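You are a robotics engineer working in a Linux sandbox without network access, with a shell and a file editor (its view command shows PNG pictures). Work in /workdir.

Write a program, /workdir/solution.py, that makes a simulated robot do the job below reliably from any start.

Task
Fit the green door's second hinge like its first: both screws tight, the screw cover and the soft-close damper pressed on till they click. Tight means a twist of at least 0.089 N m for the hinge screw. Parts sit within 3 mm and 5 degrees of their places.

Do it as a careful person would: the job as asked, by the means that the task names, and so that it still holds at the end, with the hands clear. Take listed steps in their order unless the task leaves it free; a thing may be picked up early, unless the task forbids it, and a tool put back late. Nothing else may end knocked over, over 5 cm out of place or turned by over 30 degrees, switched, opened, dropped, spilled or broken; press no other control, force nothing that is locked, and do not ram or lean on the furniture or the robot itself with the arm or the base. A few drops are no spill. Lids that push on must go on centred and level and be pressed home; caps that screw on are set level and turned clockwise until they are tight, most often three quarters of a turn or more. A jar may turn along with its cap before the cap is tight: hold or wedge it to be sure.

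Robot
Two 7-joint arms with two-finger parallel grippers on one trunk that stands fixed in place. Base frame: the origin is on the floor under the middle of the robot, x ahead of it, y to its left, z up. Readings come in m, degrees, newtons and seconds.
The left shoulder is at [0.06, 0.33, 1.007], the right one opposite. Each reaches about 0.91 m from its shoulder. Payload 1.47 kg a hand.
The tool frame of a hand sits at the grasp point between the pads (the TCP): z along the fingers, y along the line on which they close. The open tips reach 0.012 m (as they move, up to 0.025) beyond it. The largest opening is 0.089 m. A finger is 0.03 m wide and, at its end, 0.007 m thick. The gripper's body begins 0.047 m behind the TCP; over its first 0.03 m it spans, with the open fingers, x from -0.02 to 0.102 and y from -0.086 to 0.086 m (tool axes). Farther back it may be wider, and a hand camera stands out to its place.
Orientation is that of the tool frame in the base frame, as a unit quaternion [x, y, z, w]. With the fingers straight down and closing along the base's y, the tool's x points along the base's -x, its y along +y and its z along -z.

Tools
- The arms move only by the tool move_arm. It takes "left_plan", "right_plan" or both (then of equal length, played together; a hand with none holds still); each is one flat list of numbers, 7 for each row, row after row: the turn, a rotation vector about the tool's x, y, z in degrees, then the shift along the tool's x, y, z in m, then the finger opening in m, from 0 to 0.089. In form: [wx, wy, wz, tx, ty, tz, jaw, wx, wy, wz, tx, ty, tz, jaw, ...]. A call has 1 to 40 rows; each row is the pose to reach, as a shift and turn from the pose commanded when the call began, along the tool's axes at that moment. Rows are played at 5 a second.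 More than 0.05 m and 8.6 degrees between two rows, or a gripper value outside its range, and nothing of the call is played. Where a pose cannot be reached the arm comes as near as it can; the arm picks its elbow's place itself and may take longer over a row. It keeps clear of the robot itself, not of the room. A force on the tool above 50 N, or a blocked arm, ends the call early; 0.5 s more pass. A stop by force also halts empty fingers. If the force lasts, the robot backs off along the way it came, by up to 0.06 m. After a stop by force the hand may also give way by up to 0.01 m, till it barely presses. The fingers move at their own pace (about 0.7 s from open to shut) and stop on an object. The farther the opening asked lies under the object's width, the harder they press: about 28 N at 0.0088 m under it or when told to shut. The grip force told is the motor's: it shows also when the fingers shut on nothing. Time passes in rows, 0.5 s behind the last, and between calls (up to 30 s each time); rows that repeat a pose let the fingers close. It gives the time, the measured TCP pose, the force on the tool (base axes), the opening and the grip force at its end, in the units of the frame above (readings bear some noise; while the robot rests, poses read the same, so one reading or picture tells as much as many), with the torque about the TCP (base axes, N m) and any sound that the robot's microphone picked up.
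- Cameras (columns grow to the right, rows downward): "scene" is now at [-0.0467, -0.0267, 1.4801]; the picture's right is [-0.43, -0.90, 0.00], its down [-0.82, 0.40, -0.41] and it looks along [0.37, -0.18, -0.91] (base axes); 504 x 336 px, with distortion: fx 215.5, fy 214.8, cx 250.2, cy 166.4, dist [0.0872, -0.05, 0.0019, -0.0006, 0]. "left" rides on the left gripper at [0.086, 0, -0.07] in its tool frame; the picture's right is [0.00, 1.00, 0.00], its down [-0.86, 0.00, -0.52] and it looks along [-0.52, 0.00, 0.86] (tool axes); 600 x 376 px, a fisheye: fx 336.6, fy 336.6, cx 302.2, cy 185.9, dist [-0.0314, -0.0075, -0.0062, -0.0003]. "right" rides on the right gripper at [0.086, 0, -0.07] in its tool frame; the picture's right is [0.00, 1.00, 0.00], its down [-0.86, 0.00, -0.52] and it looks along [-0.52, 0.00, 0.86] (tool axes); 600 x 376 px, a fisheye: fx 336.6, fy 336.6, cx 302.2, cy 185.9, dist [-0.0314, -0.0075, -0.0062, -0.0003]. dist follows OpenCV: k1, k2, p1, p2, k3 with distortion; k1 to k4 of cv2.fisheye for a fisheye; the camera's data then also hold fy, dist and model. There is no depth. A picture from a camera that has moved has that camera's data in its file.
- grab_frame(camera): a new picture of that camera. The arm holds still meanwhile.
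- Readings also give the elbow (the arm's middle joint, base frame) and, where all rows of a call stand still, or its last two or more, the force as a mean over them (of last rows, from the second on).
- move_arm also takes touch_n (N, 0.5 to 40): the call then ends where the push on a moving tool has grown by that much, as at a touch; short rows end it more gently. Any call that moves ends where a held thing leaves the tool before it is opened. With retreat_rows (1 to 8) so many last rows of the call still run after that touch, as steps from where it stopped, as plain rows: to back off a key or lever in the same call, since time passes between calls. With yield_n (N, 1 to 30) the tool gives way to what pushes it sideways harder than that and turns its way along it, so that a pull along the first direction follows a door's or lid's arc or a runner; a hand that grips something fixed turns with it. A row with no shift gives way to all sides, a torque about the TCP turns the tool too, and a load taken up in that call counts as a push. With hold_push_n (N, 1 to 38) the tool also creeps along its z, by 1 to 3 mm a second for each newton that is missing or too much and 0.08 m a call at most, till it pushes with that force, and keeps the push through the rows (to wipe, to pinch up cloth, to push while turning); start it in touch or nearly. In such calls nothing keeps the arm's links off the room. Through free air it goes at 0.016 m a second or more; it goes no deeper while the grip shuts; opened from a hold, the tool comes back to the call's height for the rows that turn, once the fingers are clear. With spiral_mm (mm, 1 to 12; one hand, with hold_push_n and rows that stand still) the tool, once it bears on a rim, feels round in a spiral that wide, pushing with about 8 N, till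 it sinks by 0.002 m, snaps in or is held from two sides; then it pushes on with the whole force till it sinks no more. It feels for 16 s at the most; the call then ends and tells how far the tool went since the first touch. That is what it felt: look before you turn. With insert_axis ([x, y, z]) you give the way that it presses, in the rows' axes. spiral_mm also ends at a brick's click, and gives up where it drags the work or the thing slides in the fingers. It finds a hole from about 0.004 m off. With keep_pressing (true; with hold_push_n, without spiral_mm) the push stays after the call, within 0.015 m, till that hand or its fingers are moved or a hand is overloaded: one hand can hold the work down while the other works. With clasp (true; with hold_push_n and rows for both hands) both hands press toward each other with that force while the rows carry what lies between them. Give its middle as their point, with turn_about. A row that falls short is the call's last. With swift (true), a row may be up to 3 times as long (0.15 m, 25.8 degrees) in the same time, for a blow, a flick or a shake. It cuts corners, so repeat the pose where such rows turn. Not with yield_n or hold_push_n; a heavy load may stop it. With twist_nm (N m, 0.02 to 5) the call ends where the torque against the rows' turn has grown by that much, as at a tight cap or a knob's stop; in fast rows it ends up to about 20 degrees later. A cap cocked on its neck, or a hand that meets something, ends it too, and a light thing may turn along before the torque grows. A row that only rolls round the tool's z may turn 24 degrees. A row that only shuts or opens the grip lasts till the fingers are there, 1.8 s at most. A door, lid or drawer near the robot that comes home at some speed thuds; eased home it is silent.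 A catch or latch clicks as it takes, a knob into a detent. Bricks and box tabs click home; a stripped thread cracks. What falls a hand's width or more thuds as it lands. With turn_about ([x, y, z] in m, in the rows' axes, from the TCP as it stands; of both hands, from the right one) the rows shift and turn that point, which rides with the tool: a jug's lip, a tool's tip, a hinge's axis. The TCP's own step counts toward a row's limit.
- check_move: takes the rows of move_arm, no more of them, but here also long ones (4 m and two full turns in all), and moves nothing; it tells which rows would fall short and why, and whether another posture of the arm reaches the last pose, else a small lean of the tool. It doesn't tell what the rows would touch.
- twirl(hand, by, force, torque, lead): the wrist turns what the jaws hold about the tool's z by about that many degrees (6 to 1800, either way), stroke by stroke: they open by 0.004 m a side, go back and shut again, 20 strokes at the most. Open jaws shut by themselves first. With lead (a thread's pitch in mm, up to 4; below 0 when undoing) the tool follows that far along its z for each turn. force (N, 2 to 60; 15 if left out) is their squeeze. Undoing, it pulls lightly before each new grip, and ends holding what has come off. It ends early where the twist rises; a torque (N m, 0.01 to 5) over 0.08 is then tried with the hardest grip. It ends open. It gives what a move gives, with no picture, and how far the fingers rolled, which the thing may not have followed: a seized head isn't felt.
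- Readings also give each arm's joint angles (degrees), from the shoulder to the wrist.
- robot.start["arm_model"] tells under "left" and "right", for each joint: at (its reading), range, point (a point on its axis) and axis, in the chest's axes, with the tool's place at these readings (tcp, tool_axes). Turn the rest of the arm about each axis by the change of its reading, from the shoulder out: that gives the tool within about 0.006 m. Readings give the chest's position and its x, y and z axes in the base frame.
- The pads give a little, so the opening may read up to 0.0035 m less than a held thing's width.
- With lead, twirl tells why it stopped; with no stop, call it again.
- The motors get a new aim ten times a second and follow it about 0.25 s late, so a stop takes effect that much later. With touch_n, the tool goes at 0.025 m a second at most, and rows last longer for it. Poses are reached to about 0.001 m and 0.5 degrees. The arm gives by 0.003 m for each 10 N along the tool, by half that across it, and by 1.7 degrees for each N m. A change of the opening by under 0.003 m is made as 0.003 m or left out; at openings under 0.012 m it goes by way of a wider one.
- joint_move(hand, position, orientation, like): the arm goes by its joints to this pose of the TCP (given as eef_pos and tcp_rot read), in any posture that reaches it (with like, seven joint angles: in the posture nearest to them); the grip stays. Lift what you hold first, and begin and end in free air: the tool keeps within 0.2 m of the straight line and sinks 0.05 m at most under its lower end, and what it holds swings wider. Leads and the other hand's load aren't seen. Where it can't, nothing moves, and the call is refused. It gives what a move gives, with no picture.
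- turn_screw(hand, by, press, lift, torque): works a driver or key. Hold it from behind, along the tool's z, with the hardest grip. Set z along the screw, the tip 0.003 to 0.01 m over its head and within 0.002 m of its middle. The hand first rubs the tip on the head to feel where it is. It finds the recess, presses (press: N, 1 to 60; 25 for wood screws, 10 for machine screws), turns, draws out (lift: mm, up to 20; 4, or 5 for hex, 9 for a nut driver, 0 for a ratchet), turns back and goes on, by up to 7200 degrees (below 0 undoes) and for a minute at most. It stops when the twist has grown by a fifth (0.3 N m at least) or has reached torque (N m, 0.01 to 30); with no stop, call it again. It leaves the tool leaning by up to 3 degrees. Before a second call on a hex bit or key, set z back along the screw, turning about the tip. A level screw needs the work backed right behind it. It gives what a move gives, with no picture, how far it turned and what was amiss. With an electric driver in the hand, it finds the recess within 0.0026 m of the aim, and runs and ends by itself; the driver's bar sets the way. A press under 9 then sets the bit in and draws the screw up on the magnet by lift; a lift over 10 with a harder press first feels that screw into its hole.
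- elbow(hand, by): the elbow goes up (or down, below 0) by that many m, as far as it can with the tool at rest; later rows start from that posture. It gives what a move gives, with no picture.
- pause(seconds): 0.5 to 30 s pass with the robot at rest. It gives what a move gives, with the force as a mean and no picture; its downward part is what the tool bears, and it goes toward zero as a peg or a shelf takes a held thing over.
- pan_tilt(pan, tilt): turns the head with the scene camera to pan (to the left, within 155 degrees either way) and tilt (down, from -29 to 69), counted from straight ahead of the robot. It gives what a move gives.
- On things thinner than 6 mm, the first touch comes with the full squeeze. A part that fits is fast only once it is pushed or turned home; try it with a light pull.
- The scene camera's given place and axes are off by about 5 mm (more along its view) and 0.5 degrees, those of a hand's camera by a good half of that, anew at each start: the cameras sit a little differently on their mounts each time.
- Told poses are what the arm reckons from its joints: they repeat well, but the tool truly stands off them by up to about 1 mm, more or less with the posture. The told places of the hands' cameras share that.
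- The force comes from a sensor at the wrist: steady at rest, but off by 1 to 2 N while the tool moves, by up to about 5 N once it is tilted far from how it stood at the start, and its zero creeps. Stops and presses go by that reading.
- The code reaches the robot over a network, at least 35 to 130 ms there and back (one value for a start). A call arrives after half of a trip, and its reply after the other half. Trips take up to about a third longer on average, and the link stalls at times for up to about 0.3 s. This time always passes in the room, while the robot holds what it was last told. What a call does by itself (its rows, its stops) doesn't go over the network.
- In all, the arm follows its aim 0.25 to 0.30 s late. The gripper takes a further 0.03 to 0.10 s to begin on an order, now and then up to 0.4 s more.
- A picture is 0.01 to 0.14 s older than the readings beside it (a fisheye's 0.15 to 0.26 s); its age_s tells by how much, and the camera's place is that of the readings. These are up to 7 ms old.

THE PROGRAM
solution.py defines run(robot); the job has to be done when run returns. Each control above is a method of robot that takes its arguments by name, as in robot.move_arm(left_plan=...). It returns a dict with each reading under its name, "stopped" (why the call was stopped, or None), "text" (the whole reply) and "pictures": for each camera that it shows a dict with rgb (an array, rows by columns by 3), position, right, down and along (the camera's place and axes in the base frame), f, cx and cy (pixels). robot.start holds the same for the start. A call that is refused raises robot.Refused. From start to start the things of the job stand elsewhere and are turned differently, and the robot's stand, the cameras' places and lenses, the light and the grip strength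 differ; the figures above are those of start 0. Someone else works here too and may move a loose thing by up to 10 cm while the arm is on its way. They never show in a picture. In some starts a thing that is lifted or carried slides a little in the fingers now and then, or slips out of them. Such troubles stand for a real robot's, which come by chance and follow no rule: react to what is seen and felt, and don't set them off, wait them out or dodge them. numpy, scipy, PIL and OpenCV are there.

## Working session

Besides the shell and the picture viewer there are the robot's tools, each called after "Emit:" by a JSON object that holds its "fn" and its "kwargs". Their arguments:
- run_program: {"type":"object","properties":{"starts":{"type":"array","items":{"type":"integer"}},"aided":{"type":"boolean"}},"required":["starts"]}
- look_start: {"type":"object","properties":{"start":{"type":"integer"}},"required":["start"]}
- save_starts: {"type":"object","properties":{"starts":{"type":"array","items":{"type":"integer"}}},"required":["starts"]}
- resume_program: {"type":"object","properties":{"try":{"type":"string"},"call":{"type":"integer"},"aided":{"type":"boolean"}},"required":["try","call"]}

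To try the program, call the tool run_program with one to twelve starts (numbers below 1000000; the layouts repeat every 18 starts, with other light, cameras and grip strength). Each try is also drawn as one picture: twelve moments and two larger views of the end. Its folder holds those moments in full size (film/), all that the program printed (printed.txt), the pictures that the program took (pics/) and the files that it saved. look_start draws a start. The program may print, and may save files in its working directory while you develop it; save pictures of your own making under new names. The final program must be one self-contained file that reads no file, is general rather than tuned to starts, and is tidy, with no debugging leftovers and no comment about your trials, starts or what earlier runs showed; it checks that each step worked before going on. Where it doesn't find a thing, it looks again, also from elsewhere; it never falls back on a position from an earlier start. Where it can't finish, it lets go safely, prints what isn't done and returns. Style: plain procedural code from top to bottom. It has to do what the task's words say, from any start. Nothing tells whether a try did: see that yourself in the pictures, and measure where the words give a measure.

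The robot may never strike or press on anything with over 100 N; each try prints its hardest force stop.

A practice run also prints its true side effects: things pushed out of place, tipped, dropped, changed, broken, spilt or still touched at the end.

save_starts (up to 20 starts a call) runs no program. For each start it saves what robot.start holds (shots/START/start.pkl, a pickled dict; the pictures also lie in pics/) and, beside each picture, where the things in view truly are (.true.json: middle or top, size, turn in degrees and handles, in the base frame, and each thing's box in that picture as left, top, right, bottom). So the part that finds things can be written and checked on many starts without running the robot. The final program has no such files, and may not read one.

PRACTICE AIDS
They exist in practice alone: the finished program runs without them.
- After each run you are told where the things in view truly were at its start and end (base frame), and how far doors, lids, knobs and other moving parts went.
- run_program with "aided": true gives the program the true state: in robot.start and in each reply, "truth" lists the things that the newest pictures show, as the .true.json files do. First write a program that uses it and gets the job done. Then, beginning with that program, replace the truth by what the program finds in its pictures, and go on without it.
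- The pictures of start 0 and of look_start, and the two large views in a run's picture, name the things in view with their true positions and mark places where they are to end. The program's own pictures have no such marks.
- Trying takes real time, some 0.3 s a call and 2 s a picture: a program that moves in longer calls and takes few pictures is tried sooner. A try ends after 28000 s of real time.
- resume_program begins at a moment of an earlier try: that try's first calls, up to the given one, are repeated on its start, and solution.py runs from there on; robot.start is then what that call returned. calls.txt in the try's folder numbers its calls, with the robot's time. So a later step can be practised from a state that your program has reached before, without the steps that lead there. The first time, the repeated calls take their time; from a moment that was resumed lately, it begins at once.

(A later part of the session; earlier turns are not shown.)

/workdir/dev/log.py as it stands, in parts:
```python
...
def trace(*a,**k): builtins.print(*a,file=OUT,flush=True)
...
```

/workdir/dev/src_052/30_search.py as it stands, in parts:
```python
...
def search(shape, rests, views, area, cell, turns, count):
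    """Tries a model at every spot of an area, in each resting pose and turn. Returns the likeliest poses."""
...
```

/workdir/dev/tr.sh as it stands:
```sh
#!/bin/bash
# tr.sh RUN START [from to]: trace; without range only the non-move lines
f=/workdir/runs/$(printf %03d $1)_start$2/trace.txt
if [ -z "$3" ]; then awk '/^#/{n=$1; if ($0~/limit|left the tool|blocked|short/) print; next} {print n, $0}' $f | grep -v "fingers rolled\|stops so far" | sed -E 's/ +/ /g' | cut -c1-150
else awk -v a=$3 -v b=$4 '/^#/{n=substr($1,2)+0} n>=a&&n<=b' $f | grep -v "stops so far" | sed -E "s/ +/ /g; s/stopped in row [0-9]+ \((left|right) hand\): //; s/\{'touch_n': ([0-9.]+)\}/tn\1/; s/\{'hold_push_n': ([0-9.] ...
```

```bash
cd /workdir && cat src/50_world.py
```

```text
# ---------------------------------------------------------------- keeping clear of things

def room_at(points, things=None, columns=True):
    """The least distance from the points to the known things. With `columns` the space under a thing counts as taken."""
    room = 0.1
    for name, pose in (STATE["things"] if things is None else things).items():
        boxes, local = SHAPES[name]["boxes"].copy(), apply(inv(pose), points)
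        if columns and pose[2, 2] > 0.7:
            boxes[:, 0, 2] = -1.0
        near = ((local > boxes[:, 0].min(0) - room) & (local < boxes[:, 1].max(0) + room)).all(1)
        room = min(room, box_distance(boxes, local[near]).min(initial=room))
    return room


def hand_points(*jaws, held=None):
    """Points over the fingers at these openings, over the gripper's body with 8 mm to spare, and over a held thing."""
    points = [box_points(box, 0.008 if k > 3 else 0.005) for jaw in jaws for k, box in enumerate(finger_boxes(jaw))]
    points += [box_points(box, 0.022) for box in grown(HAND_BODY["boxes"], 0.008)]
    if held:
        points += [apply(held[1], box_points(box, 0.008)) for box in SHAPES[held[0]]["boxes"]]
    return np.vstack(points)


def at_height(pose, height):
    return shift(z=height - pose[2, 3]) @ pose


def arrive(robot, hand, *stops, **options):
    """Moves through free air, with a second go for what a long way leaves over; anything but a clean arrival is a setback."""
    there = move(robot, hand, *stops, **options)
    if not STATE["reading"]["stopped"] and miss(hand, stops[-1])[0] > 0.0025:
        there = move(robot, hand, stops[-1])
    if not there:
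        raise Setback(f"the {hand} hand did not get there: {STATE['reading']['stopped'] or 'out of reach'}")


def cruise(robot, hand, goal):
    """Takes an empty hand up and, high above the bench, by its joints to over the goal, or as near as it reaches up there."""
    outward = (goal[:3, 3] - SHOULDER[hand]) * [1, 1, 0]
    over = shift(*unit(outward) * min(0.0, 0.55 - np.linalg.norm(outward))) @ at_height(goal, CRUISE)
    for _ in range(2):
        if tool_pose(hand)[2, 3] < CRUISE - 0.01:
            move(robot, hand, at_height(tool_pose(hand), CRUISE), rest=0)
    if tool_pose(hand)[2, 3] < CRUISE - 0.1:
        raise Setback(f"the {hand} hand does not come up")
    try:
        take_posture(robot, hand, over)
    except robot.Refused:
        arrive(robot, hand, over)


def inland(pose):
    """How far a pose lies inside the bench's near and right edges."""
    near, _, right, _ = search_area(STATE["bench"])
    return min(pose[0, 3] - near, pose[1, 3] - right)


def detours(hand, first, last):
    """Ways between two poses that step aside at one end or at both, or turn at one end only; the shorter steps first."""
    turned, shifted = frame(first[:3, 3], last[:3, :3]), frame(last[:3, 3], first[:3, :3])
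    for far, bearing in itertools.product((0.025, 0.05, 0.08, 0.115), range(0, 360, 45)):
        for corners in ([first], [last], [first, last], [turned], [shifted]):
            asides = [shift(*far * turn("z", bearing)[:3, 0]) @ corner for corner in corners]
            if all(strain(hand, pose) < np.inf and inland(pose) > min(0.06, inland(first) - 0.001) for pose in asides):
                yield [first, *asides, last]


def low_way(hand, start, goal, points):
    """The stops of the lowest level way across that keeps these points of the hand clear of the things.
    A part is rather carried round a tall thing than over it, so that it cannot fall far."""
    needed = np.clip(max(room_at(apply(start, points)), room_at(apply(goal, points))) - 0.002, 0.003, 0.012)

    def is_clear(way):
        stops = [start] * int(way[0][2, 3] < start[2, 3]) + way
        poses = [pose for one, other in itertools.pairwise(stops) for pose in between(hand, one, other, 0.02)]
        return all(room_at(apply(pose, some)) > needed for some in (points[::9], points) for pose in poses)

    for height in np.arange(goal[2, 3], 1.2, 0.012):
        ways = [[at_height(start, height), at_height(goal, height)]]
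        if hand in STATE["held"] and height > max(start[2, 3], goal[2, 3]) + 0.03:
            ways += detours(hand, at_height(start, height - 0.024), at_height(goal, height - 0.024))
        for way in filter(is_clear, ways):
            return way
    raise Setback(f"there is no clear way for the {hand} hand")


def travel(robot, hand, goal, jaw=None):
    """Takes the hand across to the goal, as low as the things on the way allow."""
    if hand not in STATE["held"] and (miss(hand, goal)[0] > 0.15 or abs(swing(hand, tool_pose(hand), goal)) > 50):
        cruise(robot, hand, goal)
    start, points = tool_pose(hand), hand_points(opening(hand), opening(hand) if jaw is None else jaw, held=STATE["held"].get(hand))
    first, *asides, last = low_way(hand, start, goal, points)
    trace("way", round(first[2, 3], 3), [show(pose) for pose in asides])
    if first[2, 3] > start[2, 3] + 0.001 and jaw is not None:
        arrive(robot, hand, first)
    stops = [first] * int(apart(first, start) > 0.001) + asides + [last] * int(apart(last, goal) > 0.0)
    arrive(robot, hand, *stops, goal, jaw=jaw, rest=2, stride=0.02 if hand in STATE["held"] else 0.04)


def park(robot, hand):
    """Takes an empty hand up and out to the side."""
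    side = np.sign(SHOULDER[hand][1])
    place = upright((0.38, side * 0.56, CRUISE), side * 35)
    if tilt_of(tool_pose(hand)) > 45:
        move(robot, hand, tool_pose(hand) @ shift(0.05, 0, -0.17))
    if miss(hand, place)[0] > 0.02:
        cruise(robot, hand, place)


def give_way_to(robot, hand):
    park(robot, HANDS[1 - HANDS.index(hand)])


def strain(hand, tool):
    """A cost for how awkward a tool pose is for an arm; infinite where it is out of its easy range."""
    outward = unit((tool[:3, 3] - SHOULDER[hand]) * [1, 1, 0])
    wrist = apply(tool, [0, 0, -0.247]) - 0.076 * outward - SHOULDER[hand]
    span, twist, lean = np.linalg.norm(wrist), abs(twist_of(hand, tool)), np.degrees(np.arcsin(tool[:3, 2] @ outward))
    if not 0.13 < span < 0.625 or twist > 158 or lean > 20 or tilt_of(tool) > 30:
        return np.inf
    return (twist / 130) ** 4 + (span / 0.56) ** 8 + (0.17 / span) ** 6 + (tilt_of(tool) / 20) ** 2


# ---------------------------------------------------------------- finding the things

# Stops for pictures (hand, x, y, facing): in the base frame, from the driver, and from the door's bore.
HIGH_LOOKS = (("left", 0.40, 0.16, 0), ("left", 0.40, 0.0, -90),
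              ("right", 0.40, -0.26, 0), ("right", 0.40, -0.06, 90), ("right", 0.34, -0.18, 155))
DRIVER_LOOKS = (("right", -0.10, 0.04, 150), ("right", -0.02, 0.09, 90), ("right", -0.03, 0.0, 0))
LOW_LOOKS = (("right", -0.11, -0.13, 155), ("right", -0.11, 0.10, 180), ("left", -0.11, -0.06, 180), ("left", -0.11, 0.20, -165))
FURTHER_LOOKS = (("right", -0.10, -0.21, 20), ("right", -0.07, -0.05, 90), ("right", -0.07, 0.06, 0), ("right", 0.04, 0.03, 120),
                 ("left", -0.06, 0.10, -90), ("left", -0.07, 0.26, 0), ("left", -0.08, 0.30, 90), ("left", 0.04, 0.12, -120))


def look_round(robot, looks, origin, height):
    """Takes a picture from each stop (hand, x, y, facing) that is clear and can be reached."""
    views = []
    for hand, x, y, facing in looks:
        stop = upright((origin[0] + x, origin[1] + y, height), facing)
        while room_at(apply(stop, hand_points(OPEN))) < 0.015:
            stop = shift(z=0.02) @ stop
        give_way_to(robot, hand)
        try:
            travel(robot, hand, stop, OPEN)
        except Setback as setback:
            print(setback)
        views.append(look(robot, hand))
    return views


def search_area(floor):
    """The part of the bench, or of the door's face, on which loose things may lie."""
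    x, y = STATE["things"]["door"][:2, 3]
    return (x - 0.203, x + 0.18, y - 0.266, y + 0.38) if floor == STATE["bench"] else (x - 0.02, x + 0.178, y - 0.066, y + 0.226)


def set_door(door):
    STATE["things"].update({"door": door, "fittings": door, "keep off": door})
    STATE["bench"] = door[2, 3] - 0.022


def colour_share(views, points, channel):
    """For each point, the share of the views that show it strongly red (0), green (1) or blue (2)."""
    votes, seen = np.zeros(points.shape[:-1]), np.full(points.shape[:-1], 0.5)
    for view in views:
        pixels = project(view, points)
        colour = sample(view["tone"], pixels)
        votes += inside_picture(view, pixels) & (colour[..., channel] > 1.3 * np.delete(colour, channel, -1).max(-1) + 8)
        seen += inside_picture(view, pixels)
    return votes / seen


def find_driver(robot, views):
    """Finds the blue driver in these views, looks at it from nearer by and measures it and its block."""
    things, bench = STATE["things"], STATE["bench"]
    things.pop("driver", None), things.pop("tool block", None)
    grids = np.array([level_grid((0.25, 0.7, -0.48, 0.45), 0.004, bench + height) for height in (0.13, 0.16, 0.19, 0.215)])
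    blue = cv2.GaussianBlur(colour_share(views, grids, 2).mean(0), (0, 0), 3)
    spot = grids[0].reshape(-1, 3)[blue.argmax()]
    views = views + look_round(robot, DRIVER_LOOKS, spot, CRUISE)

    def red(pose):
        return colour_share(views, apply(pose, [[-x, 0, 0.105] for x in (0.022, 0.025, 0.028)]), 0).mean()

    guesses = search(DRIVER, [shift(z=bench + 0.006)], views, around(spot, 0.03), 0.001, range(0, 180, 5), 5)
    guesses = [max((guess @ turn("z", a) for a in (0, 90, 180, 270)), key=red) for guess in guesses]
    driver = best_fit(DRIVER, views, guesses, (2, 2, 1, 0.7, 0.7, 6), (8, 5, 4, 3, 2))[0]
    driver, share = fit_pose(DRIVER, views, driver, (2, 2, 1, 0.7, 0.7, 6))
    guesses = [shift(*driver[:2, 3], bench + 0.07) @ turn("z", heading(driver[:3, 0]) + a) for a in range(0, 180, 9)]
    block, block_share = best_fit(TOOL_BLOCK, views, guesses, (1, 1, 0.5, 0.2, 0.2, 4))
    trace("driver", round(share, 2), red(driver), round(block_share, 2), show(driver), show(block))
    if share > 0.5 and red(driver) > 0.2:
        things["driver"] = driver
        things["tool block"] = min((block, block @ turn("z", 180)), key=lambda pose: angle_of(inv(driver) @ pose))


def lies_on_door(pose):
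    local = apply(inv(STATE["things"]["door"]), pose[:3, 3])
    return local[2] > -0.004 and (local[:2] > DOOR["boxes"][0, 0, :2]).all() and (local[:2] < DOOR["boxes"][0, 1, :2]).all()


def floor_under(pose):
    return STATE["things"]["door"][2, 3] if lies_on_door(pose) else STATE["bench"]


def see_loose(name, view):
    """Measures a loose part again, where it was or nearby. Returns its pose and how sure that is."""
    start = STATE["things"][name]
    area = np.array(around(start[:3, 3], 0.03 if name in SCREWS else 0.085))
    area[0] = max(area[0], min(search_area(STATE["bench"])[0], start[0, 3] - 0.01))
    fits = [best_lie(name, [view], [start]), locate(name, [view], area, floor_under(start), lie_of(name, start))]
    return max(fits, key=lambda fit: fit[1] - 0.1 * (fits[0][1] > SURE and apart(fit[0], start) > 0.015))


def find_screw(views, floor):
    """The surest screw that rests on a level and is not yet known, as (pose, share)."""
    fits = [locate(SCREWS[0], views, around(spot, 0.015), floor) for spot in specks(views, search_area(floor), floor + 0.003)]
    along = [[-0.003, 0, 0], [0.004, 0, 0.002], [0.011, 0, 0.003]]
    return surest(fit for fit in fits if room_at(apply(fit[0], along), columns=False) > 0.001)


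def likely_poses(name):
    """Where a part may be without lying flat: as it was last known, or loosely in its place."""
    door = STATE["things"]["door"]
    poses = [STATE["things"][name]] if name in STATE["things"] else []
    if name in SCREWS:
        return poses + [shift(z=0.009) @ door @ hole for hole, other in zip(HOLES, SCREWS) if other not in STATE["fitted"]]
    if name == "hinge":
        return poses + [door @ shift(x=-0.02) @ turn("y", -degrees) @ shift(0.02, 0, lift)
                        for degrees, lift in ((0, 0.0), (0, 0.011), (10, 0.0), (20, 0.0), (33, 0.0), (25, 0.01))]
    if name in SEATS and "hinge" in STATE["fitted"]:
        return poses + [shift(z=lift) @ door @ SEATS[name] for lift in (0.0, 0.003, 0.008)]
    return poses


def find_part(name, views, hints):
    """The surest pose of a thing: where it is expected, on the bench or on the door's face."""
    taken = [STATE["things"][other] for other in SCREWS if other in STATE["things"] and name in SCREWS]
    fits = [best_lie(name, views, [hint]) for hint in hints]
    fits = [fit for fit in fits if all(apart(fit[0], pose) > 0.005 for pose in taken)]
    lies = [np.eye(4)] + UPSETS.get(name, []) * (name in STATE["fallen"])
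    for floor, lie in itertools.product((STATE["bench"], STATE["things"]["door"][2, 3]), lies):
        if surest(fits)[1] < 0.56 or len(lies) > 1:
            pose, share = find_screw(views, floor) if name in SCREWS else locate(name, views, search_area(floor), floor, lie)
            fits.append((pose, share * (floor == STATE["bench"] or lies_on_door(pose))))
    if len(lies) > 1:
        spot = surest(fits)[0]
        fits += [locate(name, views, around(spot[:3, 3], 0.03), floor_under(spot), lie) for lie in lies]
    trace("found", name, *(round(fit[1], 2) for fit in fits), show(surest(fits)[0]))
    return surest(fits)


def find_parts(robot, names, views=()):
    """Searches for these things, the screws last; with more and more views where some are missing or doubtful."""
    things, views, hints = STATE["things"], list(views), {name: likely_poses(name) for name in names}
    for name in names:
        things.pop(name, None)
    for looks, height, needed in (((), 0, 0.45), (LOW_LOOKS, 0.92, 0.45), (FURTHER_LOOKS, 0.90, SURE), (FURTHER_LOOKS, 1.0, SURE)):
        views += look_round(robot, looks, things["door"][:2, 3], height)
        for name in [name for name in names if name not in things and views]:
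            pose, share = find_part(name, views, hints[name])
            if share > needed:
                things[name] = pose
            elif name not in SCREWS:
                break
        if all(name in things for name in names):
            return
    raise Setback("not to be seen: " + ", ".join(name for name in names if name not in things))


def align_arms(views, offsets):
    """Each arm reckons its place with an error of its own. From here on, and in these views, that is made up for."""
    trace("offsets", offsets)
    for hand, offset in offsets.items():
        STATE["offset"][hand] = STATE["offset"][hand] + offset
        STATE["aim"][hand] = shift(*offset) @ STATE["aim"][hand]
    for view in views:
        view["tool"] = shift(*offsets[view["hand"]]) @ view["tool"]


def survey(robot):
    """Finds the door, the driver and all parts, and calibrates the hands' cameras on the way."""
    for hand in HANDS:
        park(robot, hand)
    views = []
    for aside in (0.0, -0.1, 0.1):
        views += look_round(robot, HIGH_LOOKS, (0.0, aside), CRUISE)
        for hand in HANDS:
            fit_mount(hand, views, None, (20, 14, 10, 7, 4, 2))
        guess = search(DOOR, [shift(z=0.762)], views, (0.2, 0.8, -0.45, 0.45), 0.002, range(-40, 41, 2), 1)[0]
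        door = calibrate(views, guess, (10, 7, 5, 3, 2, 1.5))[0]
        if all(fit_pose(DOOR, [view for view in views if view["hand"] == hand], door, [2] * 6, (4, 2, 1.5))[1] > 0.5 for hand in HANDS):
            set_door(door)
            find_driver(robot, views)
        if "driver" in STATE["things"]:
            views += look_round(robot, LOW_LOOKS, door[:2, 3], 0.92)
            door, offsets = calibrate(views, door, (8, 6, 4, 3, 2, 1.5, 1.5))
            set_door(door)
            align_arms(views, offsets)
            return find_parts(robot, ("rack", "cup block") + LOOSE_PARTS, views)
    raise Setback("the door or the driver is not to be seen")
```

```bash
cd /workdir && cat > dev/tw.py <<'EOF'
import re,glob,sys
for r in sys.argv[1:]:
  for f in sorted(glob.glob(f'runs/{r}_start*/trace.txt')):
    L=open(f).read().split('\n')
    calls=[(i,l) for i,l in enumerate(L) if l.startswith('#')]
    out=[]
    for n,(i,l) in enumerate(calls):
        if ' twirl ' in l:
            def z(l):
                m=re.search(r'p\[([^\]]*)\]',l); return float(m.group(1).split()[2]) if m else float('nan')
            def jaw(l):
                m=re.search(r'jaw([0-9.]+)',l); return m.group(1) if m else '-'
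            def fz(l):
                m=re.search(r'F\[([^\]]*)\]',l); return float(m.group(1).split()[2]) if m else float('nan')
            pull=[x for x in L[i:calls[min(n+4,len(calls)-1)][0]] if x.startswith('pull')]
            fl=[x for x in L[max(0,i-14):i] if x.startswith('flange')]
            out.append(f"{z(calls[n-1][1]):.1f}>{z(l):.1f}>{z(calls[n+1][1]):.1f} j{jaw(calls[n+1][1])} F{fz(calls[n+1][1]):.1f} p{float(pull[0].split()[1]) if pull else float('nan'):.1f}")
    print(f.split('/')[1].replace('_start','/'),' | '.join(out))
EOF
python3 dev/tw.py 045 046 051 052
```

```text
045/18 
045/19 797.9>795.6>795.7 j8.8 F-0.8 p2.2 | 798.5>795.7>795.7 j8.8 F-0.5 p5.8
045/20 795.9>793.3>793.3 j8.9 F-0.4 p2.6 | 796.3>793.3>793.2 j8.9 F-0.6 p5.6
045/21 796.5>793.5>793.4 j8.9 F0.1 p5.2 | 796.7>793.9>793.8 j8.9 F0.0 p5.6
045/22 799.2>797.4>797.3 j8.8 F-0.2 p2.6
045/23 797.7>794.8>794.8 j8.7 F-0.1 p5.2 | 798.8>795.9>796.0 j8.7 F0.1 p2.8
045/24 796.1>793.9>793.8 j9.1 F0.3 p5.5 | 796.2>793.6>793.6 j8.7 F0.5 p5.2
045/25 796.6>793.4>793.3 j8.8 F-0.5 p5.6 | 798.3>795.7>795.7 j8.8 F-0.3 p5.4
045/28 798.8>796.8>796.9 j8.7 F-0.5 p5.5 | 798.8>797.0>797.1 j8.7 F-0.5 p5.2
045/31 798.9>795.8>795.8 j8.8 F-0.5 p5.5 | 796.4>793.2>793.2 j8.8 F-0.5 p6.3
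045/32 797.2>795.1>795.2 j8.7 F-0.2 p2.9 | 798.4>795.8>795.8 j8.7 F-0.1 p5.6
045/34 797.3>795.6>795.6 j8.9 F0.3 p2.7 | 799.3>796.4>796.5 j8.9 F0.4 p5.5
046/11 797.7>795.1>795.2 j8.9 F0.3 p5.7 | 799.4>796.8>796.7 j8.9 F0.3 p5.6
046/18 797.4>795.0>795.1 j8.8 F0.2 p5.6 | 797.6>794.7>794.8 j8.8 F-0.2 p5.6
046/22 799.5>797.0>796.9 j8.8 F0.0 p5.5 | 795.7>792.5>792.5 j8.8 F0.1 p5.4
046/31 798.6>796.1>796.1 j8.8 F-0.1 p5.4 | 798.4>795.9>795.9 j8.8 F-0.1 p5.2
046/32 798.3>795.9>795.9 j8.7 F0.0 p4.9 | 798.0>795.5>795.6 j8.7 F0.0 p5.0
046/35 797.3>794.5>794.5 j8.9 F0.3 p5.4 | 798.8>795.8>795.8 j8.9 F0.1 p5.6
046/36 798.1>795.3>795.3 j8.7 F0.3 p5.9 | 795.8>792.3>792.3 j8.7 F-0.1 p4.2
046/37 799.3>796.3>796.2 j8.8 F0.7 p5.6 | 798.3>795.7>795.7 j8.8 F0.3 p5.4
046/38 796.0>793.2>793.1 j8.9 F-0.2 p5.5 | 796.1>793.1>793.1 j8.9 F-0.3 p5.6
046/39 795.7>792.5>792.5 j8.8 F0.1 p5.6 | 797.8>796.0>796.0 j8.8 F-0.1 p4.9
046/40 797.5>793.9>793.9 j8.8 F-0.4 p6.0 | 796.0>792.3>792.2 j9.1 F-0.9 p5.4
046/41 799.5>795.9>795.8 j8.8 F0.3 p5.5 | 799.4>796.1>796.1 j8.8 F0.1 p5.5
051/46 798.5>795.8>795.8 j8.8 F0.0 p5.7 | 796.8>794.7>794.7 j8.8 F-0.6 p5.3
051/50 798.3>795.8>795.8 j8.8 F-0.6 p5.6 | 797.5>794.9>794.9 j8.8 F-1.0 p5.4
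051/51 799.0>796.3>796.3 j8.7 F0.1 p5.4 | 796.6>793.3>793.2 j8.7 F0.0 p4.8
051/53 795.8>792.8>792.8 j8.7 F-0.4 p5.6 | 796.7>793.4>793.3 j9.1 F-0.9 p5.2
051/55 798.9>795.8>795.8 j9.0 F0.2 p5.4 | 795.4>792.0>791.9 j9.0 F0.3 p6.9
051/56 798.1>795.6>795.7 j8.8 F0.7 p5.6 | 797.9>795.4>795.3 j8.8 F0.4 p5.3
051/57 795.7>793.0>792.9 j8.8 F-0.4 p4.5 | 798.1>795.5>795.5 j8.8 F-0.6 p5.3
051/59 799.4>796.6>796.5 j8.6 F0.2 p5.5 | 795.8>793.0>793.0 j8.6 F0.5 p5.5
051/65 798.1>795.2>795.2 j9.0 F-0.3 p5.8 | 798.4>795.8>795.8 j9.0 F-0.4 p5.5
051/67 795.7>792.5>792.5 j8.8 F0.7 p4.0 | 796.6>793.9>793.9 j8.8 F0.1 p5.4
051/70 798.4>796.3>796.3 j8.7 F-0.6 p5.9 | 798.6>795.8>795.8 j8.7 F-0.7 p5.5
051/71 796.4>792.9>792.9 j8.9 F0.5 p4.9 | 797.8>795.0>795.1 j8.9 F0.7 p6.1
052/50 795.1>791.7>791.7 j8.8 F-0.4 p4.9 | 795.7>792.2>792.2 j8.8 F-0.7 p5.1
052/67 797.5>794.0>794.0 j8.8 F0.3 p5.1 | 794.1>791.5>791.5 j8.8 F1.0 p5.3
052/72 798.8>796.0>796.1 j8.8 F0.1 p5.6 | 799.2>796.2>796.2 j8.8 F0.4 p5.7
052/73 797.2>794.7>794.7 j8.7 F-0.2 p5.0 | 798.6>795.9>795.8 j8.7 F0.0 p5.3
052/74 799.0>796.7>796.7 j8.7 F-0.2 p5.4 | 799.0>796.1>796.1 j8.7 F-0.3 p5.6
052/76 798.8>796.0>795.9 j8.8 F0.1 p6.1 | 799.6>796.8>796.8 j8.8 F0.1 p5.3
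052/78 797.2>794.2>794.2 j8.7 F0.1 p5.2 | 798.2>795.9>795.9 j8.7 F0.4 p5.5
052/79 795.3>791.6>791.5 j8.7 F0.1 p5.5 | 794.6>791.0>790.9 j9.3 F0.1 p6.6
052/80 799.7>796.4>796.4 j8.7 F-0.2 p5.5 | 799.4>797.7>798.9 j0.0 F2.7 pnan
052/81 797.2>794.9>794.9 j8.9 F0.4 p5.0 | 797.3>794.4>794.4 j8.9 F0.4 p5.4
```

```bash
cd /workdir && dev/tr.sh 52 80 222 244 | cut -c1-200; grep -n "def tip_reach" -A12 src/*.py; grep -n "SCREW =" -A6 src/25_models.py; grep -n "HOLES" src/25_models.py
```

```text
#222 t468 l tn2.5 p[531.2 -81.3 788.1] f-81 tilt0.1 F[0.9 0. 1.5] T[0.01 0.18 0.03] jaw14.0 g0 q[ 41 42 0 87 0 51 -40] e[ 24 18 119] TOUCH 
#223 t470 l push3.5 p[531.4 -81.3 788. ] f-81 tilt0.1 F[0.4 0.3 3.2] T[0.02 0.2 0.04] jaw14.0 g0 q[ 41 42 0 87 0 51 -40] e[ 24 18 119] 
#224 t471 l p[531.3 -81.4 787.4] f-81 tilt0.1 F[ 0.7 -0.5 2.1] T[0.01 0.16 0.05] jaw3.9 g25 q[ 41 42 0 87 0 51 -40] e[ 24 18 119] 
#225 t472 l p[530.8 -81.1 798. ] f-81 tilt0.1 F[ 0.8 -0.2 0.6] T[0.04 0.12 0.04] jaw3.9 g26 q[ 41 41 0 87 0 52 -40] e[ 23 18 120] 
way 0.799 []
#226 t474 l p[533.7 -95.8 800.2] f-95 tilt0.0 F[ 0.3 -0.6 0.9] T[0.1 0.07 0.04] jaw3.9 g26 q[ 40 43 3 83 -3 54 -51] e[ 24 18 119] 
#227 t477 l p[534.1 -95.6 818.4] f-95 tilt77.5 F[ 0. -0.2 -0.1] T[ 0.01 -0.03 0.03] jaw3.9 g26 q[ -24 69 62 106 52 28 -136] e[ 34 40 109] 
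#228 pic 41 left 
 slid? 0.36 0.7 [-0.74 0.34 2.44 -0.02 0.16 0. ]
held second screw 0.7 [-0.74 0.34 2.44 -0.02 0.16 0. ]
#229 t479 l p[533.9 -95.7 818.4] f-95 tilt77.5 F[-0.1 -0.1 -0.1] T[ 0.01 -0.03 0.03] jaw3.9 g26 q[ -24 69 62 106 52 28 -136] e[ 34 40 109] 
#230 t482 joint_move r p[ 532.1 -116.9 1049.3] f-95 tilt0.2 F[-0.3 0.3 -0.2] T[-0.03 -0.03 0. ] jaw20.7 g0 q[ 23 8 1 94 0 78 120] e[ 14 -29 129] 
way 0.877 []
#231 t484 r p[ 532.2 -116.6 876.5] f-95 tilt0.1 F[-0.4 0.2 0. ] T[-0.02 -0.04 0. ] jaw12.0 g0 q[ 23 15 1 114 0 51 120] e[ 18 -28 128] 
#232 pic 42 right 
offered 0.5 [ 1.57 0.07 -1.43 -0.02 -0.02 0. ]
#233 t486 r p[ 531.8 -118.5 861.8] f-95 tilt0.2 F[-0.4 0.4 -0.5] T[-0.06 -0.04 0. ] jaw12.0 g0 q[ 23 16 1 115 0 49 120] e[ 18 -28 127] 
#234 t488 r tn1.5 p[ 532.3 -118.1 856.9] f-95 tilt0.2 F[-0.2 0. 0.9] T[ 0.01 -0.08 -0.01] jaw12.0 g0 q[ 23 17 1 115 0 48 120] e[ 18 -28 127] TOUCH
#235 t490 r p[ 531.5 -119.2 857.8] f-95 tilt0.1 F[-0.3 0.3 -0.1] T[-0.04 -0.03 -0.01] jaw12.0 g0 q[ 23 16 1 115 0 48 120] e[ 18 -28 127] 
#236 t491 r p[ 531.9 -119.2 857.9] f-95 tilt0.4 F[0.9 0.4 0. ] T[-0.05 -0.06 0.01] jaw8.7 g28 q[ 23 16 1 115 0 49 119] e[ 18 -28 127] 
#237 t492 l p[534. -95.4 817.6] f-95 tilt77.5 F[-0.2 -0.2 0.4] T[ 0.09 -0.04 0.07] jaw20.0 g0 q[ -24 69 62 106 52 28 -136] e[ 34 40 109] 
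#238 t493 r p[ 531.2 -119.1 878.4] f-95 tilt0.4 F[-0.3 0.1 -0.2] T[-0.01 -0.03 -0.01] jaw8.7 g28 q[ 23 15 1 114 0 52 119] e[ 18 -28 128] 
#239 t496 l p[548.2 59. 902.3] f-95 tilt77.6 F[ 0. -0.3 0.4] T[ 0.07 -0.03 0.04] jaw20.0 g0 q[ -48 52 64 116 47 47 -127] e[ 26 48 117] 
#240 t497 l p[ 548.8 58.9 1050.8] f-95 tilt77.5 F[-0.2 0. 0. ] T[ 0.02 -0.03 0.05] jaw20.0 g0 q[ -58 38 77 113 51 55 -113] e[ 20 46 123] 
#241 t501 joint_move l p[ 379.9 559.1 1050.6] f35 tilt0.1 F[ 0.6 -0.4 1.2] T[0.06 0.11 0.05] jaw20.0 g0 q[ 5 -21 -34 120 -12 78 10] e[ 0 37 130] 
way 0.816 []
#242 t508 r p[533.3 -95.1 815.2] f100 tilt0.4 F[-0.5 0.3 -0.1] T[-0.03 -0.06 0. ] jaw8.7 g28 q[ -4 26 32 114 -19 45 -60] e[ 23 -31 125] 
way 0.827 []
#243 t510 r p[ 473.1 -132.3 814.5] f100 tilt0.4 F[-0.3 0.2 -0.4] T[-0.02 -0.03 0. ] jaw8.7 g28 q[-10 14 36 130 -13 39 -65] e[ 18 -32 128] 
#244 pic 43 right 
held second screw 0.64 [-0.05 0.02 -0.09 0.01 -0.05 -0. ]
fixed hinge 0.57 [-0.27 -0.52 -0.05 0.28 -0.02 0. ]
src/10_geom.py:59:def tip_reach(jaw):
src/10_geom.py-60-    """How far the finger tips stand beyond the TCP at this opening."""
src/10_geom.py-61-    return float(np.interp(jaw, [0.0, 0.02, 0.04, 0.06, 0.075, 0.089], [0.0251, 0.0253, 0.0241, 0.0209, 0.0171, 0.012]))
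src/10_geom.py-62-
src/10_geom.py-63-
src/10_geom.py-64-def lens_pose(view):
src/10_geom.py-65-    return view["tool"] @ STATE["mount"][view["hand"]]
src/10_geom.py-66-
src/10_geom.py-67-
src/10_geom.py-68-def sight(hand, pose):
src/10_geom.py-69-    """The direction in which a hand's camera now sees something."""
src/10_geom.py-70-    return unit(pose[:3, 3] - (tool_pose(hand) @ STATE["mount"][hand])[:3, 3])
src/10_geom.py-71-
32:SCREW = model(
33-    [arc((x, 0, 0), radius, axis=0, weight=weight, spacing=1) for x, radius, weight in
34-     ((0, 4.45, 0.7), (-4, 3.75, 0.7), (-4, 2.55, 0.45), (12, 2.07, 0.5))],
35-    [(-4.1, 0, -3.1, 3.1, -3.1, 3.1), (-2.3, 0, -4.4, 4.4, -1.6, 1.6), (-2.3, 0, -1.6, 1.6, -4.4, 4.4), (0, 12, -1.7, 1.7, -1.7, 1.7)],
36-    [((0.5, 0, 0), (11.7, 0, 0), 2.3), ((-2.6, 0, 0), (0, 0, 0), 4.45)])
37-
38-# Door: origin in the middle of the empty bore on the top face, x away from the hinge edge, the first hinge at y = 160.
92:HOLES = [shift(0.0095, side * 0.0225, 0.002) @ turn("y", 90) for side in (-1, 1)]
```

```bash
cd /workdir && grep -n "turn_screw\|^tip\|held driver\|slid?" runs/052_start79/trace.txt | cut -c1-330 | tail -32; grep -n "def is_fast" -B2 -A2 dev/src_049/70_steps.py | head
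```

```text
151:   slid? 0.62 0.62 [-0.1   0.   -0.47 -0.04 -0.12  0.02]
343:held driver 0.77 [-0.71  0.42  0.87 -0.02  0.46  0.19]
345:#242 t546 turn_screw r {'by': 3600, 'press': 20, 'lift': 4} p[421.4 -77.2 942.7] f1 tilt1.1 F[ 0.4 -0.3 -5.9] T[ 0.08 -0.03  0.13] jaw42.0 g25 q[ 30  -4   5 126   0  58  34] e[  8 -31 130] the twist has grown
347:tip 0.0038474496646636602 the twist has grown [([424.0, -78.0, 760.0], 0, 150.0), ([424.0, -33.0, 767.0], 0, 99.0)]
355:held driver 0.71 [ 0.57 -0.11 -2.82 -0.09  0.04 -0.11]
357:#249 t576 turn_screw r {'by': 3600, 'press': 20, 'lift': 4} p[422.1 -32.9 948. ] f1 tilt0.8 F[ 0.  -0.1 -5.5] T[ 0.07 -0.08  0.07] jaw42.0 g25 q[ 32   0   8 120  -1  59  38] e[ 10 -30 130] the twist has grown
359:tip 0.006323649367686701 the twist has grown [([424.0, -78.0, 760.0], 0, 149.0), ([424.0, -33.0, 760.0], 0, 154.0)]
364:held driver 0.76 [-0.63 -0.27 -0.78 -0.07  0.16 -0.1 ]
366:#254 t603 turn_screw r {'by': 3600, 'press': 20, 'lift': 4} p[418.6 -32.9 947.7] f2 tilt2.1 F[ 0.2  0.  -5.5] T[ 0.05 -0.05  0.07] jaw42.0 g25 q[ 31  -1   9 122  -1  58  39] e[ 10 -30 130] the twist has grown
368:tip 0.005323127093035174 the twist has grown [([424.0, -78.0, 760.0], 0, 149.0), ([424.0, -33.0, 760.0], 0, 154.0)]
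373:held driver 0.84 [-1.14 -0.3  -1.   -0.03  0.35 -0.1 ]
375:#259 t662 turn_screw r {'by': 3600, 'press': 20, 'lift': 4} p[421.1 -34.3 952. ] f2 tilt2.8 F[ 0.  -0.3 -5.4] T[ 0.16 -0.14  0.09] jaw42.0 g25 q[ 30  -1   9 122  -1  57  38] e[  9 -30 130] the twist has grown
377:tip 0.008668548193072279 the twist has grown [([424.0, -78.0, 760.0], 0, 149.0), ([424.0, -33.0, 760.0], 0, 152.0)]
382:   slid? 0.67 0.72 [-0.78 -0.52 -3.57 -0.18 -0.51 -0.12]
383:held driver 0.67 [-0.36 -0.4  -2.04 -0.15 -0.54 -0.09]
385:#264 t684 turn_screw r {'by': 3600, 'press': 20, 'lift': 4} p[420.7 -32.8 952.1] f2 tilt2.8 F[-0.1 -0.2 -5.4] T[ 0.09 -0.09  0.07] jaw42.0 g25 q[ 30  -1  10 122  -2  57  39] e[ 10 -30 130] the twist has grown
387:tip 0.006717685018310715 the twist has grown [([424.0, -78.0, 760.0], 0, 150.0), ([424.0, -33.0, 760.0], 0, 152.0)]
392:held driver 0.73 [-0.16 -0.03 -0.69 -0.05 -0.02 -0.01]
394:#269 t769 turn_screw r {'by': 3600, 'press': 20, 'lift': 4} p[414.1 -42.9 952.1] f0 tilt3.2 F[-0.4 -0.3 -3.3] T[ 0.05 -0.03  0.  ] jaw42.0 g26 q[ 28  -4  10 125   1  56  38] e[  8 -31 130] the bit has found no recess
396:tip 0.006092070439489228 the bit has found no recess [([424.0, -78.0, 760.0], 0, 150.0), ([424.0, -33.0, 760.0], 0, 152.0)]
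401:held driver 0.81 [ 0.11 -0.66 -1.9  -0.12  0.08 -0.23]
403:#274 t794 turn_screw r {'by': 3600, 'press': 20, 'lift': 4} p[422.2 -33.2 951.7] f3 tilt1.3 F[ 0.   0.  -5.7] T[ 0.06 -0.06  0.08] jaw42.0 g25 q[ 28   0  11 120   0  59  36] e[ 10 -30 130] the twist has grown
405:tip 0.0036118482227726068 the twist has grown [([424.0, -78.0, 760.0], 0, 150.0), ([424.0, -33.0, 760.0], 0, 151.0)]
414:held driver 0.78 [ 0.21  0.1   0.02 -0.03 -0.05  0.01]
180-
181-
182:def is_fast(robot):
183-    """Takes the started screw by its head again and pulls lightly."""
184-    set_jaw(robot, "right", 0.0)
```

```bash
cd /workdir && for r in 045 046 051 052; do for f in runs/${r}_start*/trace.txt; do echo -n "$(echo $f | cut -d/ -f2): "; grep "^tip" $f | awk '{printf "%.1f ", $2*1000}'; echo; done; done
```

```text
045_start18: 
045_start19: 2.9 3.0 
045_start20: 2.9 2.9 
045_start21: 2.8 2.6 
045_start22: 
045_start23: 3.2 3.3 
045_start24: 2.6 2.3 
045_start25: 3.4 2.8 
045_start28: 2.3 3.8 
045_start31: 2.5 2.5 
045_start32: 3.0 3.3 
045_start34: 3.3 3.1 
046_start11: 3.2 3.0 
046_start18: 2.6 2.4 
046_start22: 2.2 2.3 
046_start31: 2.6 2.7 
046_start32: 3.5 3.7 
046_start35: 4.1 3.7 
046_start36: 2.3 2.5 
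046_start37: 3.3 3.5 
046_start38: 2.8 3.2 
046_start39: 3.0 3.1 
046_start40: 3.3 3.2 
046_start41: 2.1 2.4 
051_start46: 2.9 3.3 
051_start50: 5.7 4.1 3.5 
051_start51: 2.7 2.6 
051_start53: 3.5 2.5 
051_start55: 3.2 3.1 
051_start56: 2.2 1.9 
051_start57: 2.3 2.4 
051_start59: 3.6 3.4 
051_start65: 3.0 3.0 
051_start67: 10.8 3.9 3.7 
051_start70: 4.5 3.9 5.9 3.9 
051_start71: 3.1 2.9 
052_start50: 3.2 3.0 
052_start67: 1.8 2.0 
052_start72: 2.2 2.0 
052_start73: 3.2 2.8 
052_start74: 3.2 3.4 
052_start76: 2.9 2.5 
052_start78: 3.0 3.6 
052_start79: 3.8 6.3 5.3 8.7 6.7 6.1 3.6 
052_start80: 
052_start81: 2.9 3.0 
```

```bash
cd /workdir && for s in 50 67 70; do grep -n "^tip\|held driver" runs/051_start$s/trace.txt | cut -c1-200; echo; done; grep -A1 "turn_screw" runs/052_start79/trace.txt | grep -v "^#\|^--" | cut -c1-250
```

```text
916:held driver 0.6 [ 0.39  0.04 -2.34  0.05 -0.22  0.06]
920:tip 0.005746603000898021 the twist has grown [([424.0, -78.0, 760.0], 0, 157.0), ([424.0, -33.0, 767.0], 0, 98.0)]
925:held driver 0.74 [-0.13 -0.12 -1.59 -0.03 -0.17 -0.1 ]
929:tip 0.0040522445995703205 the twist has grown [([424.0, -78.0, 760.0], 0, 156.0), ([424.0, -33.0, 767.0], 0, 98.0)]
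938:held driver 0.8 [-0.16 -0.21 -0.38  0.   -0.   -0.08]
942:tip 0.003463011994049081 the twist has grown [([424.0, -78.0, 760.0], 0, 156.0), ([424.0, -33.0, 760.0], 0, 158.0)]
951:held driver 0.81 [-0.15 -0.29 -0.13  0.    0.08 -0.1 ]

570:held driver 0.8 [-0.08 -0.12 -0.02 -0.01  0.37  0.18]
574:tip 0.010787359842228228 the bit has left its recess [([424.0, 17.0, 767.0], 0, 76.0), ([424.0, -28.0, 764.0], 0, -107.0)]
579:held driver 0.82 [-1.55 -0.45  0.77 -0.14  0.61 -0.16]
583:tip 0.003873364137132018 the twist has grown [([424.0, 17.0, 767.0], 0, 76.0), ([424.0, -28.0, 760.0], 0, 135.0)]
591:held driver 0.81 [-0.44 -0.37  0.19 -0.08  0.16 -0.14]
595:tip 0.003692879107535907 the twist has grown [([424.0, 17.0, 760.0], 0, 148.0), ([424.0, -28.0, 760.0], 0, 134.0)]
603:held driver 0.81 [-0.53 -0.53  0.18 -0.12  0.16 -0.19]

339:held driver 0.78 [ 1.1   0.09 -9.53  0.11 -0.38  0.  ]
343:tip 0.004509036515768172 the twist has grown [([424.0, -78.0, 760.0], 0, 7.0), ([424.0, -33.0, 767.0], 0, 74.0)]
348:held driver 0.82 [-0.09 -0.03 -0.51  0.06 -0.06  0.  ]
352:tip 0.003922061604974436 the twist has grown [([424.0, -78.0, 760.0], 0, 7.0), ([424.0, -33.0, 767.0], 0, 74.0)]
361:held driver 0.81 [-0.01 -0.07 -0.2   0.04 -0.02 -0.03]
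365:tip 0.005882056849280115 the twist has grown [([424.0, -78.0, 760.0], 0, 7.0), ([424.0, -33.0, 760.0], 0, 128.0)]
370:held driver 0.79 [ 0.28 -0.4  -1.95 -0.04 -0.   -0.11]
374:tip 0.003947365175999029 the twist has grown [([424.0, -78.0, 760.0], 0, 7.0), ([424.0, -33.0, 760.0], 0, 127.0)]
382:held driver 0.81 [-0.19 -0.35 -0.47 -0.03 -0.01 -0.14]

     {'heard': 'click', 'turned': 0.0}
     {'heard': 'click', 'turned': 0.0}
     {'heard': 'click', 'turned': 0.0}
     {'heard': 'click, click', 'turned': 0.0}
     {'heard': 'click', 'turned': 0.0}
     {'turned': 0.0}
     {'heard': 'click, click', 'turned': 0.0}
```

```bash
cd /workdir && dev/tr.sh 52 80 252 520 | grep "found\|slipped\|offered\|start the\|seen" | cut -c1-200 | head -50; cat dev/lib.py | head -60; ls runs/052_start80 runs/052_start80/pics | head -20; cat dev/mk.py
```

```text
start the second screw: the second screw has slipped in the right hand
found damper 0.64 0.24 0.23 0.23 [359.66 72.56 740.39 -82.24 -0.16 -0.55]
found cover 0.65 0.13 0.13 0.2 [ 391.2 -206.65 740.34 52.8 0.28 0.09]
found second screw 0.38 0.21 0.27 [ 473.07 -131.56 774.25 -60.24 89.98 -60.27]
found second screw 0.36 0.24 0.24 [ 473.19 -132.24 774.26 161.32 89.89 161.29]
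found second screw 0.33 0.17 0.4 [ 477.19 -181.81 766.55 78.08 12.5 0. ]
== step 4 start the second screw at call 340
start the second screw: there is no room to get at the second screw
found damper 0.62 0.23 0.21 0.23 [359.56 72.79 740.42 -82.49 -0.23 -0.61]
found cover 0.62 0.13 0.12 0.19 [ 390.99 -206.42 740.32 52.76 0.22 0.07]
found second screw 0.28 0.36 0.21 0.0 [ 472.11 -132.88 774.26 89.39 89.9 89.36]
found second screw 0.38 0.38 0.25 0.38 [ 472.76 -181.81 766.55 -162.27 12.5 0. ]
== step 4 start the second screw at call 393
start the second screw: there is no room to get at the second screw
found damper 0.6 0.23 0.22 0.22 [359.45 72.73 740.42 -82.36 -0.21 -0.63]
found cover 0.67 0.12 0.17 0.18 [ 390.77 -206.41 740.54 52.79 0.3 0. ]
found second screw 0.29 0.41 0.2 0.17 [ 472.44 -132.53 774.25 82.07 89.94 82.04]
found second screw 0.38 0.38 0.25 0.23 [ 473.41 -133.02 774.26 114.83 89.89 114.8 ]
== step 4 start the second screw at call 447
offered 0.63 [ 0. -0.04 -2.51 0.16 0.01 -0. ]
start the second screw: the second screw has slipped in the right hand
found damper 0.6 0.22 0.22 0.21 [359.33 72.69 740.44 -82.51 -0.23 -0.68]
found cover 0.65 0.12 0.18 0.18 [ 390.85 -206.58 740.32 52.89 0.36 0. ]
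found second screw 0.4 0.21 0.35 [ 472.39 -132.08 774.25 43.62 89.98 43.59]
found second screw 0.37 0.19 0.21 [ 472.77 -132.71 774.26 123.28 89.89 123.25]
import glob,pickle,sys
exec(''.join(open(f).read() for f in sorted(glob.glob('/workdir/src/*.py'))))
from scipy.optimize import least_squares
import geo
from geo import sheet
np.set_printoptions(precision=4,suppress=True,linewidth=200)
STATE.update(offset=dict.fromkeys(HANDS,np.zeros(3)),mount={'left':NOMINAL_MOUNT,'right':NOMINAL_MOUNT},things={},held={},bench=.74,fallen=set(),misses=dict.fromkeys(LOOSE_PARTS,0),**{'false screws':[]})
def old_mount(x): return frame(geo.MOUNT_P+x[:3],geo.MOUNT_R@Rotation.from_rotvec(x[3:6]).as_matrix())
def old_views(run,x,name):
    L=pickle.load(open(f'/workdir/runs/{run}/log.pkl','rb')); STATE['mount'][name]=old_mount(x)
    return [make_view(l['cam'],name,frame(l['p'],l['R']),l['jaw']) for l in L]
def overlay(shape,pose,view,size=360,pad=12,title='',gamma=.7):
    e=visible_edges(shape,pose,view); uv=project(view,apply(pose,e[:,:3] if len(e)>3 else shape['edges'][:,:3]))
    c=(uv.min(0)+uv.max(0))/2; w=min(600,(uv.max(0)-uv.min(0)).max()+2*pad); k=size/w
    M=np.array([[k,0,size/2-c[0]*k],[0,k,size/2-c[1]*k]]); t=cv2.warpAffine((255*(view['rgb'][:,:,::-1]/255.)**gamma).astype(np.uint8),M,(size,size),flags=cv2.INTER_CUBIC)
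    if len(e)>3:
        for u,v in uv@M[:,:2].T+M[:,2]: cv2.circle(t,(int(u*16),int(v*16)),14,(0,0,255),-1,cv2.LINE_AA,4)
    cv2.putText(t,title,(2,12),0,.42,(0,255,255),1); return t
def fit_dims(make,d0,groups,iters=(5,3,2,2,1.5,1.5),sig=1.5,free=(5,5,5,5,5,5)):
    """groups: list of [views,pose]; d0: dict of dims"""
    keys=list(d0); d=np.array([d0[k] for k in keys],float); D0=d.copy(); n=len(d)
    for reach in iters:
        sh=make(**dict(zip(keys,d))); J=[];G=[];W=[]
        for gi,(views,pose) in enumerate(groups):
            for v in views:
                eye=apply(inv(pose),lens_pose(v)[:3,3])
                def alle(s):
                    parts=[s['edges']]
                    for a,b,r in s['rods']:
                        a,b=np.array(a,float),np.array(b,float); q=unit(np.cross(b-a,eye/MM-(a+b)/2))*r
                        parts+=[line(a+sd*q,b+sd*q,spacing=1.0) for sd in(1,-1)]
                    return np.vstack(parts)
                A=alle(sh); e=visible_edges(sh,pose,v)
                if len(e)<4: continue
                idx=np.array([np.argmin(np.abs(A[:,:6]-r[:6]).sum(1)) for r in e])
                il=inv(lens_pose(v))@pose; px,al,nr=edge_normals(v,il,e); g,c=nearest_edges(v,px,al,nr,reach)
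                j=np.zeros((len(e),n+6*len(groups)))
                for k in range(n):
                    for h in(1e-4,-1e-4):
                        dd=d.copy(); dd[k]+=h; B=alle(make(**dict(zip(keys,dd))))
                        if len(B)==len(A): j[:,k]=((to_pixels(v,apply(il,B[idx,:3]))-px)*nr).sum(1)/h; break
                for k in range(6): j[:,n+6*gi+k]=((to_pixels(v,apply(il@SMALL_STEPS[k],e[:,:3]))-px)*nr).sum(1)/1e-5
                J.append(j);G.append(g);W.append(c*e[:,6])
        J=np.vstack(J);G=np.concatenate(G);W=np.concatenate(W); s=np.zeros(J.shape[1])
        pr=np.r_[np.full(n,sig**-2.),np.tile((np.maximum(free,1e-4)*np.repeat([MM,np.pi/180],3))**-2,len(groups))]
        for _ in range(6):
            t=W/(1+((G-J@s)/(.35*reach))**2)**1.5; s=np.linalg.solve(J.T@(J*t[:,None])+np.diag(pr),J.T@(t*G)-np.r_[(d-D0)*sig**-2,np.zeros(6*len(groups))])
        d+=s[:n]
        for gi,g in enumerate(groups): g[1]=g[1]@nudge(s[n+6*gi:n+6*gi+6])
    print({k:round(float(x),2) for k,x in zip(keys,d)},'med',np.median(np.abs(G-J@s)[W>.3]))
    return make(**dict(zip(keys,d)))
def show(p): return np.r_[p[:3,3]*1000,Rotation.from_matrix(p[:3,:3]).as_euler('ZYX',degrees=True)].round(2)
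survey_=survey
def survey(s): return load(6 if s<9 else 7,s)
def load(run,start='*'):
    f=glob.glob(f'/workdir/runs/{int(run):03d}_start{start}/log.pkl')[0]
    L=pickle.load(open(f,'rb')); V=[]
    for l in L:
        v=make_view(l['pic'],l['hand'],l['tool'],l['jaw']); v.update({k:l[k] for k in l if k not in('pic',)}); V.append(v)
    return V
runs/052_start80:
calls.txt
film
film.png
log.pkl
pics
printed.txt
solution.py
states.pkl
trace.txt

runs/052_start80/pics:
000_left.json
000_left.png
000_right.json
000_right.png
000_scene.json
000_scene.png
007_left.json
007_left.png
"""mk.py [RUN CALL] [last=N] [step=K] [start=S] [ex=file]: dev build"""
import sys,glob,pickle,base64,py_compile
a=[x for x in sys.argv[1:] if '=' not in x]; o=dict(x.split('=') for x in sys.argv[1:] if '=' in x)
s=''.join(open(f).read() for f in sorted(glob.glob('/workdir/src/*.py')))+open('/workdir/dev/log.py').read()
if a:
    f=glob.glob('/workdir/runs/%03d_start%s/states.pkl'%(int(a[0]),o.get('start','*')))[0]; st=pickle.load(open(f,'rb'))[int(a[1])]
    if 'step' in o: st['step']=int(o['step'])
    s+='RESUME=%r\n'%base64.b64encode(pickle.dumps((int(a[1]),st))).decode(); print(f,'step',st.get('step'))
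if 'last' in o: s+='LAST=%s\n'%o['last']
if 'ex' in o: s+=open('/workdir/dev/'+o['ex']).read()
open('/workdir/solution.py','w').write(s); py_compile.compile('/workdir/solution.py',doraise=True)
```

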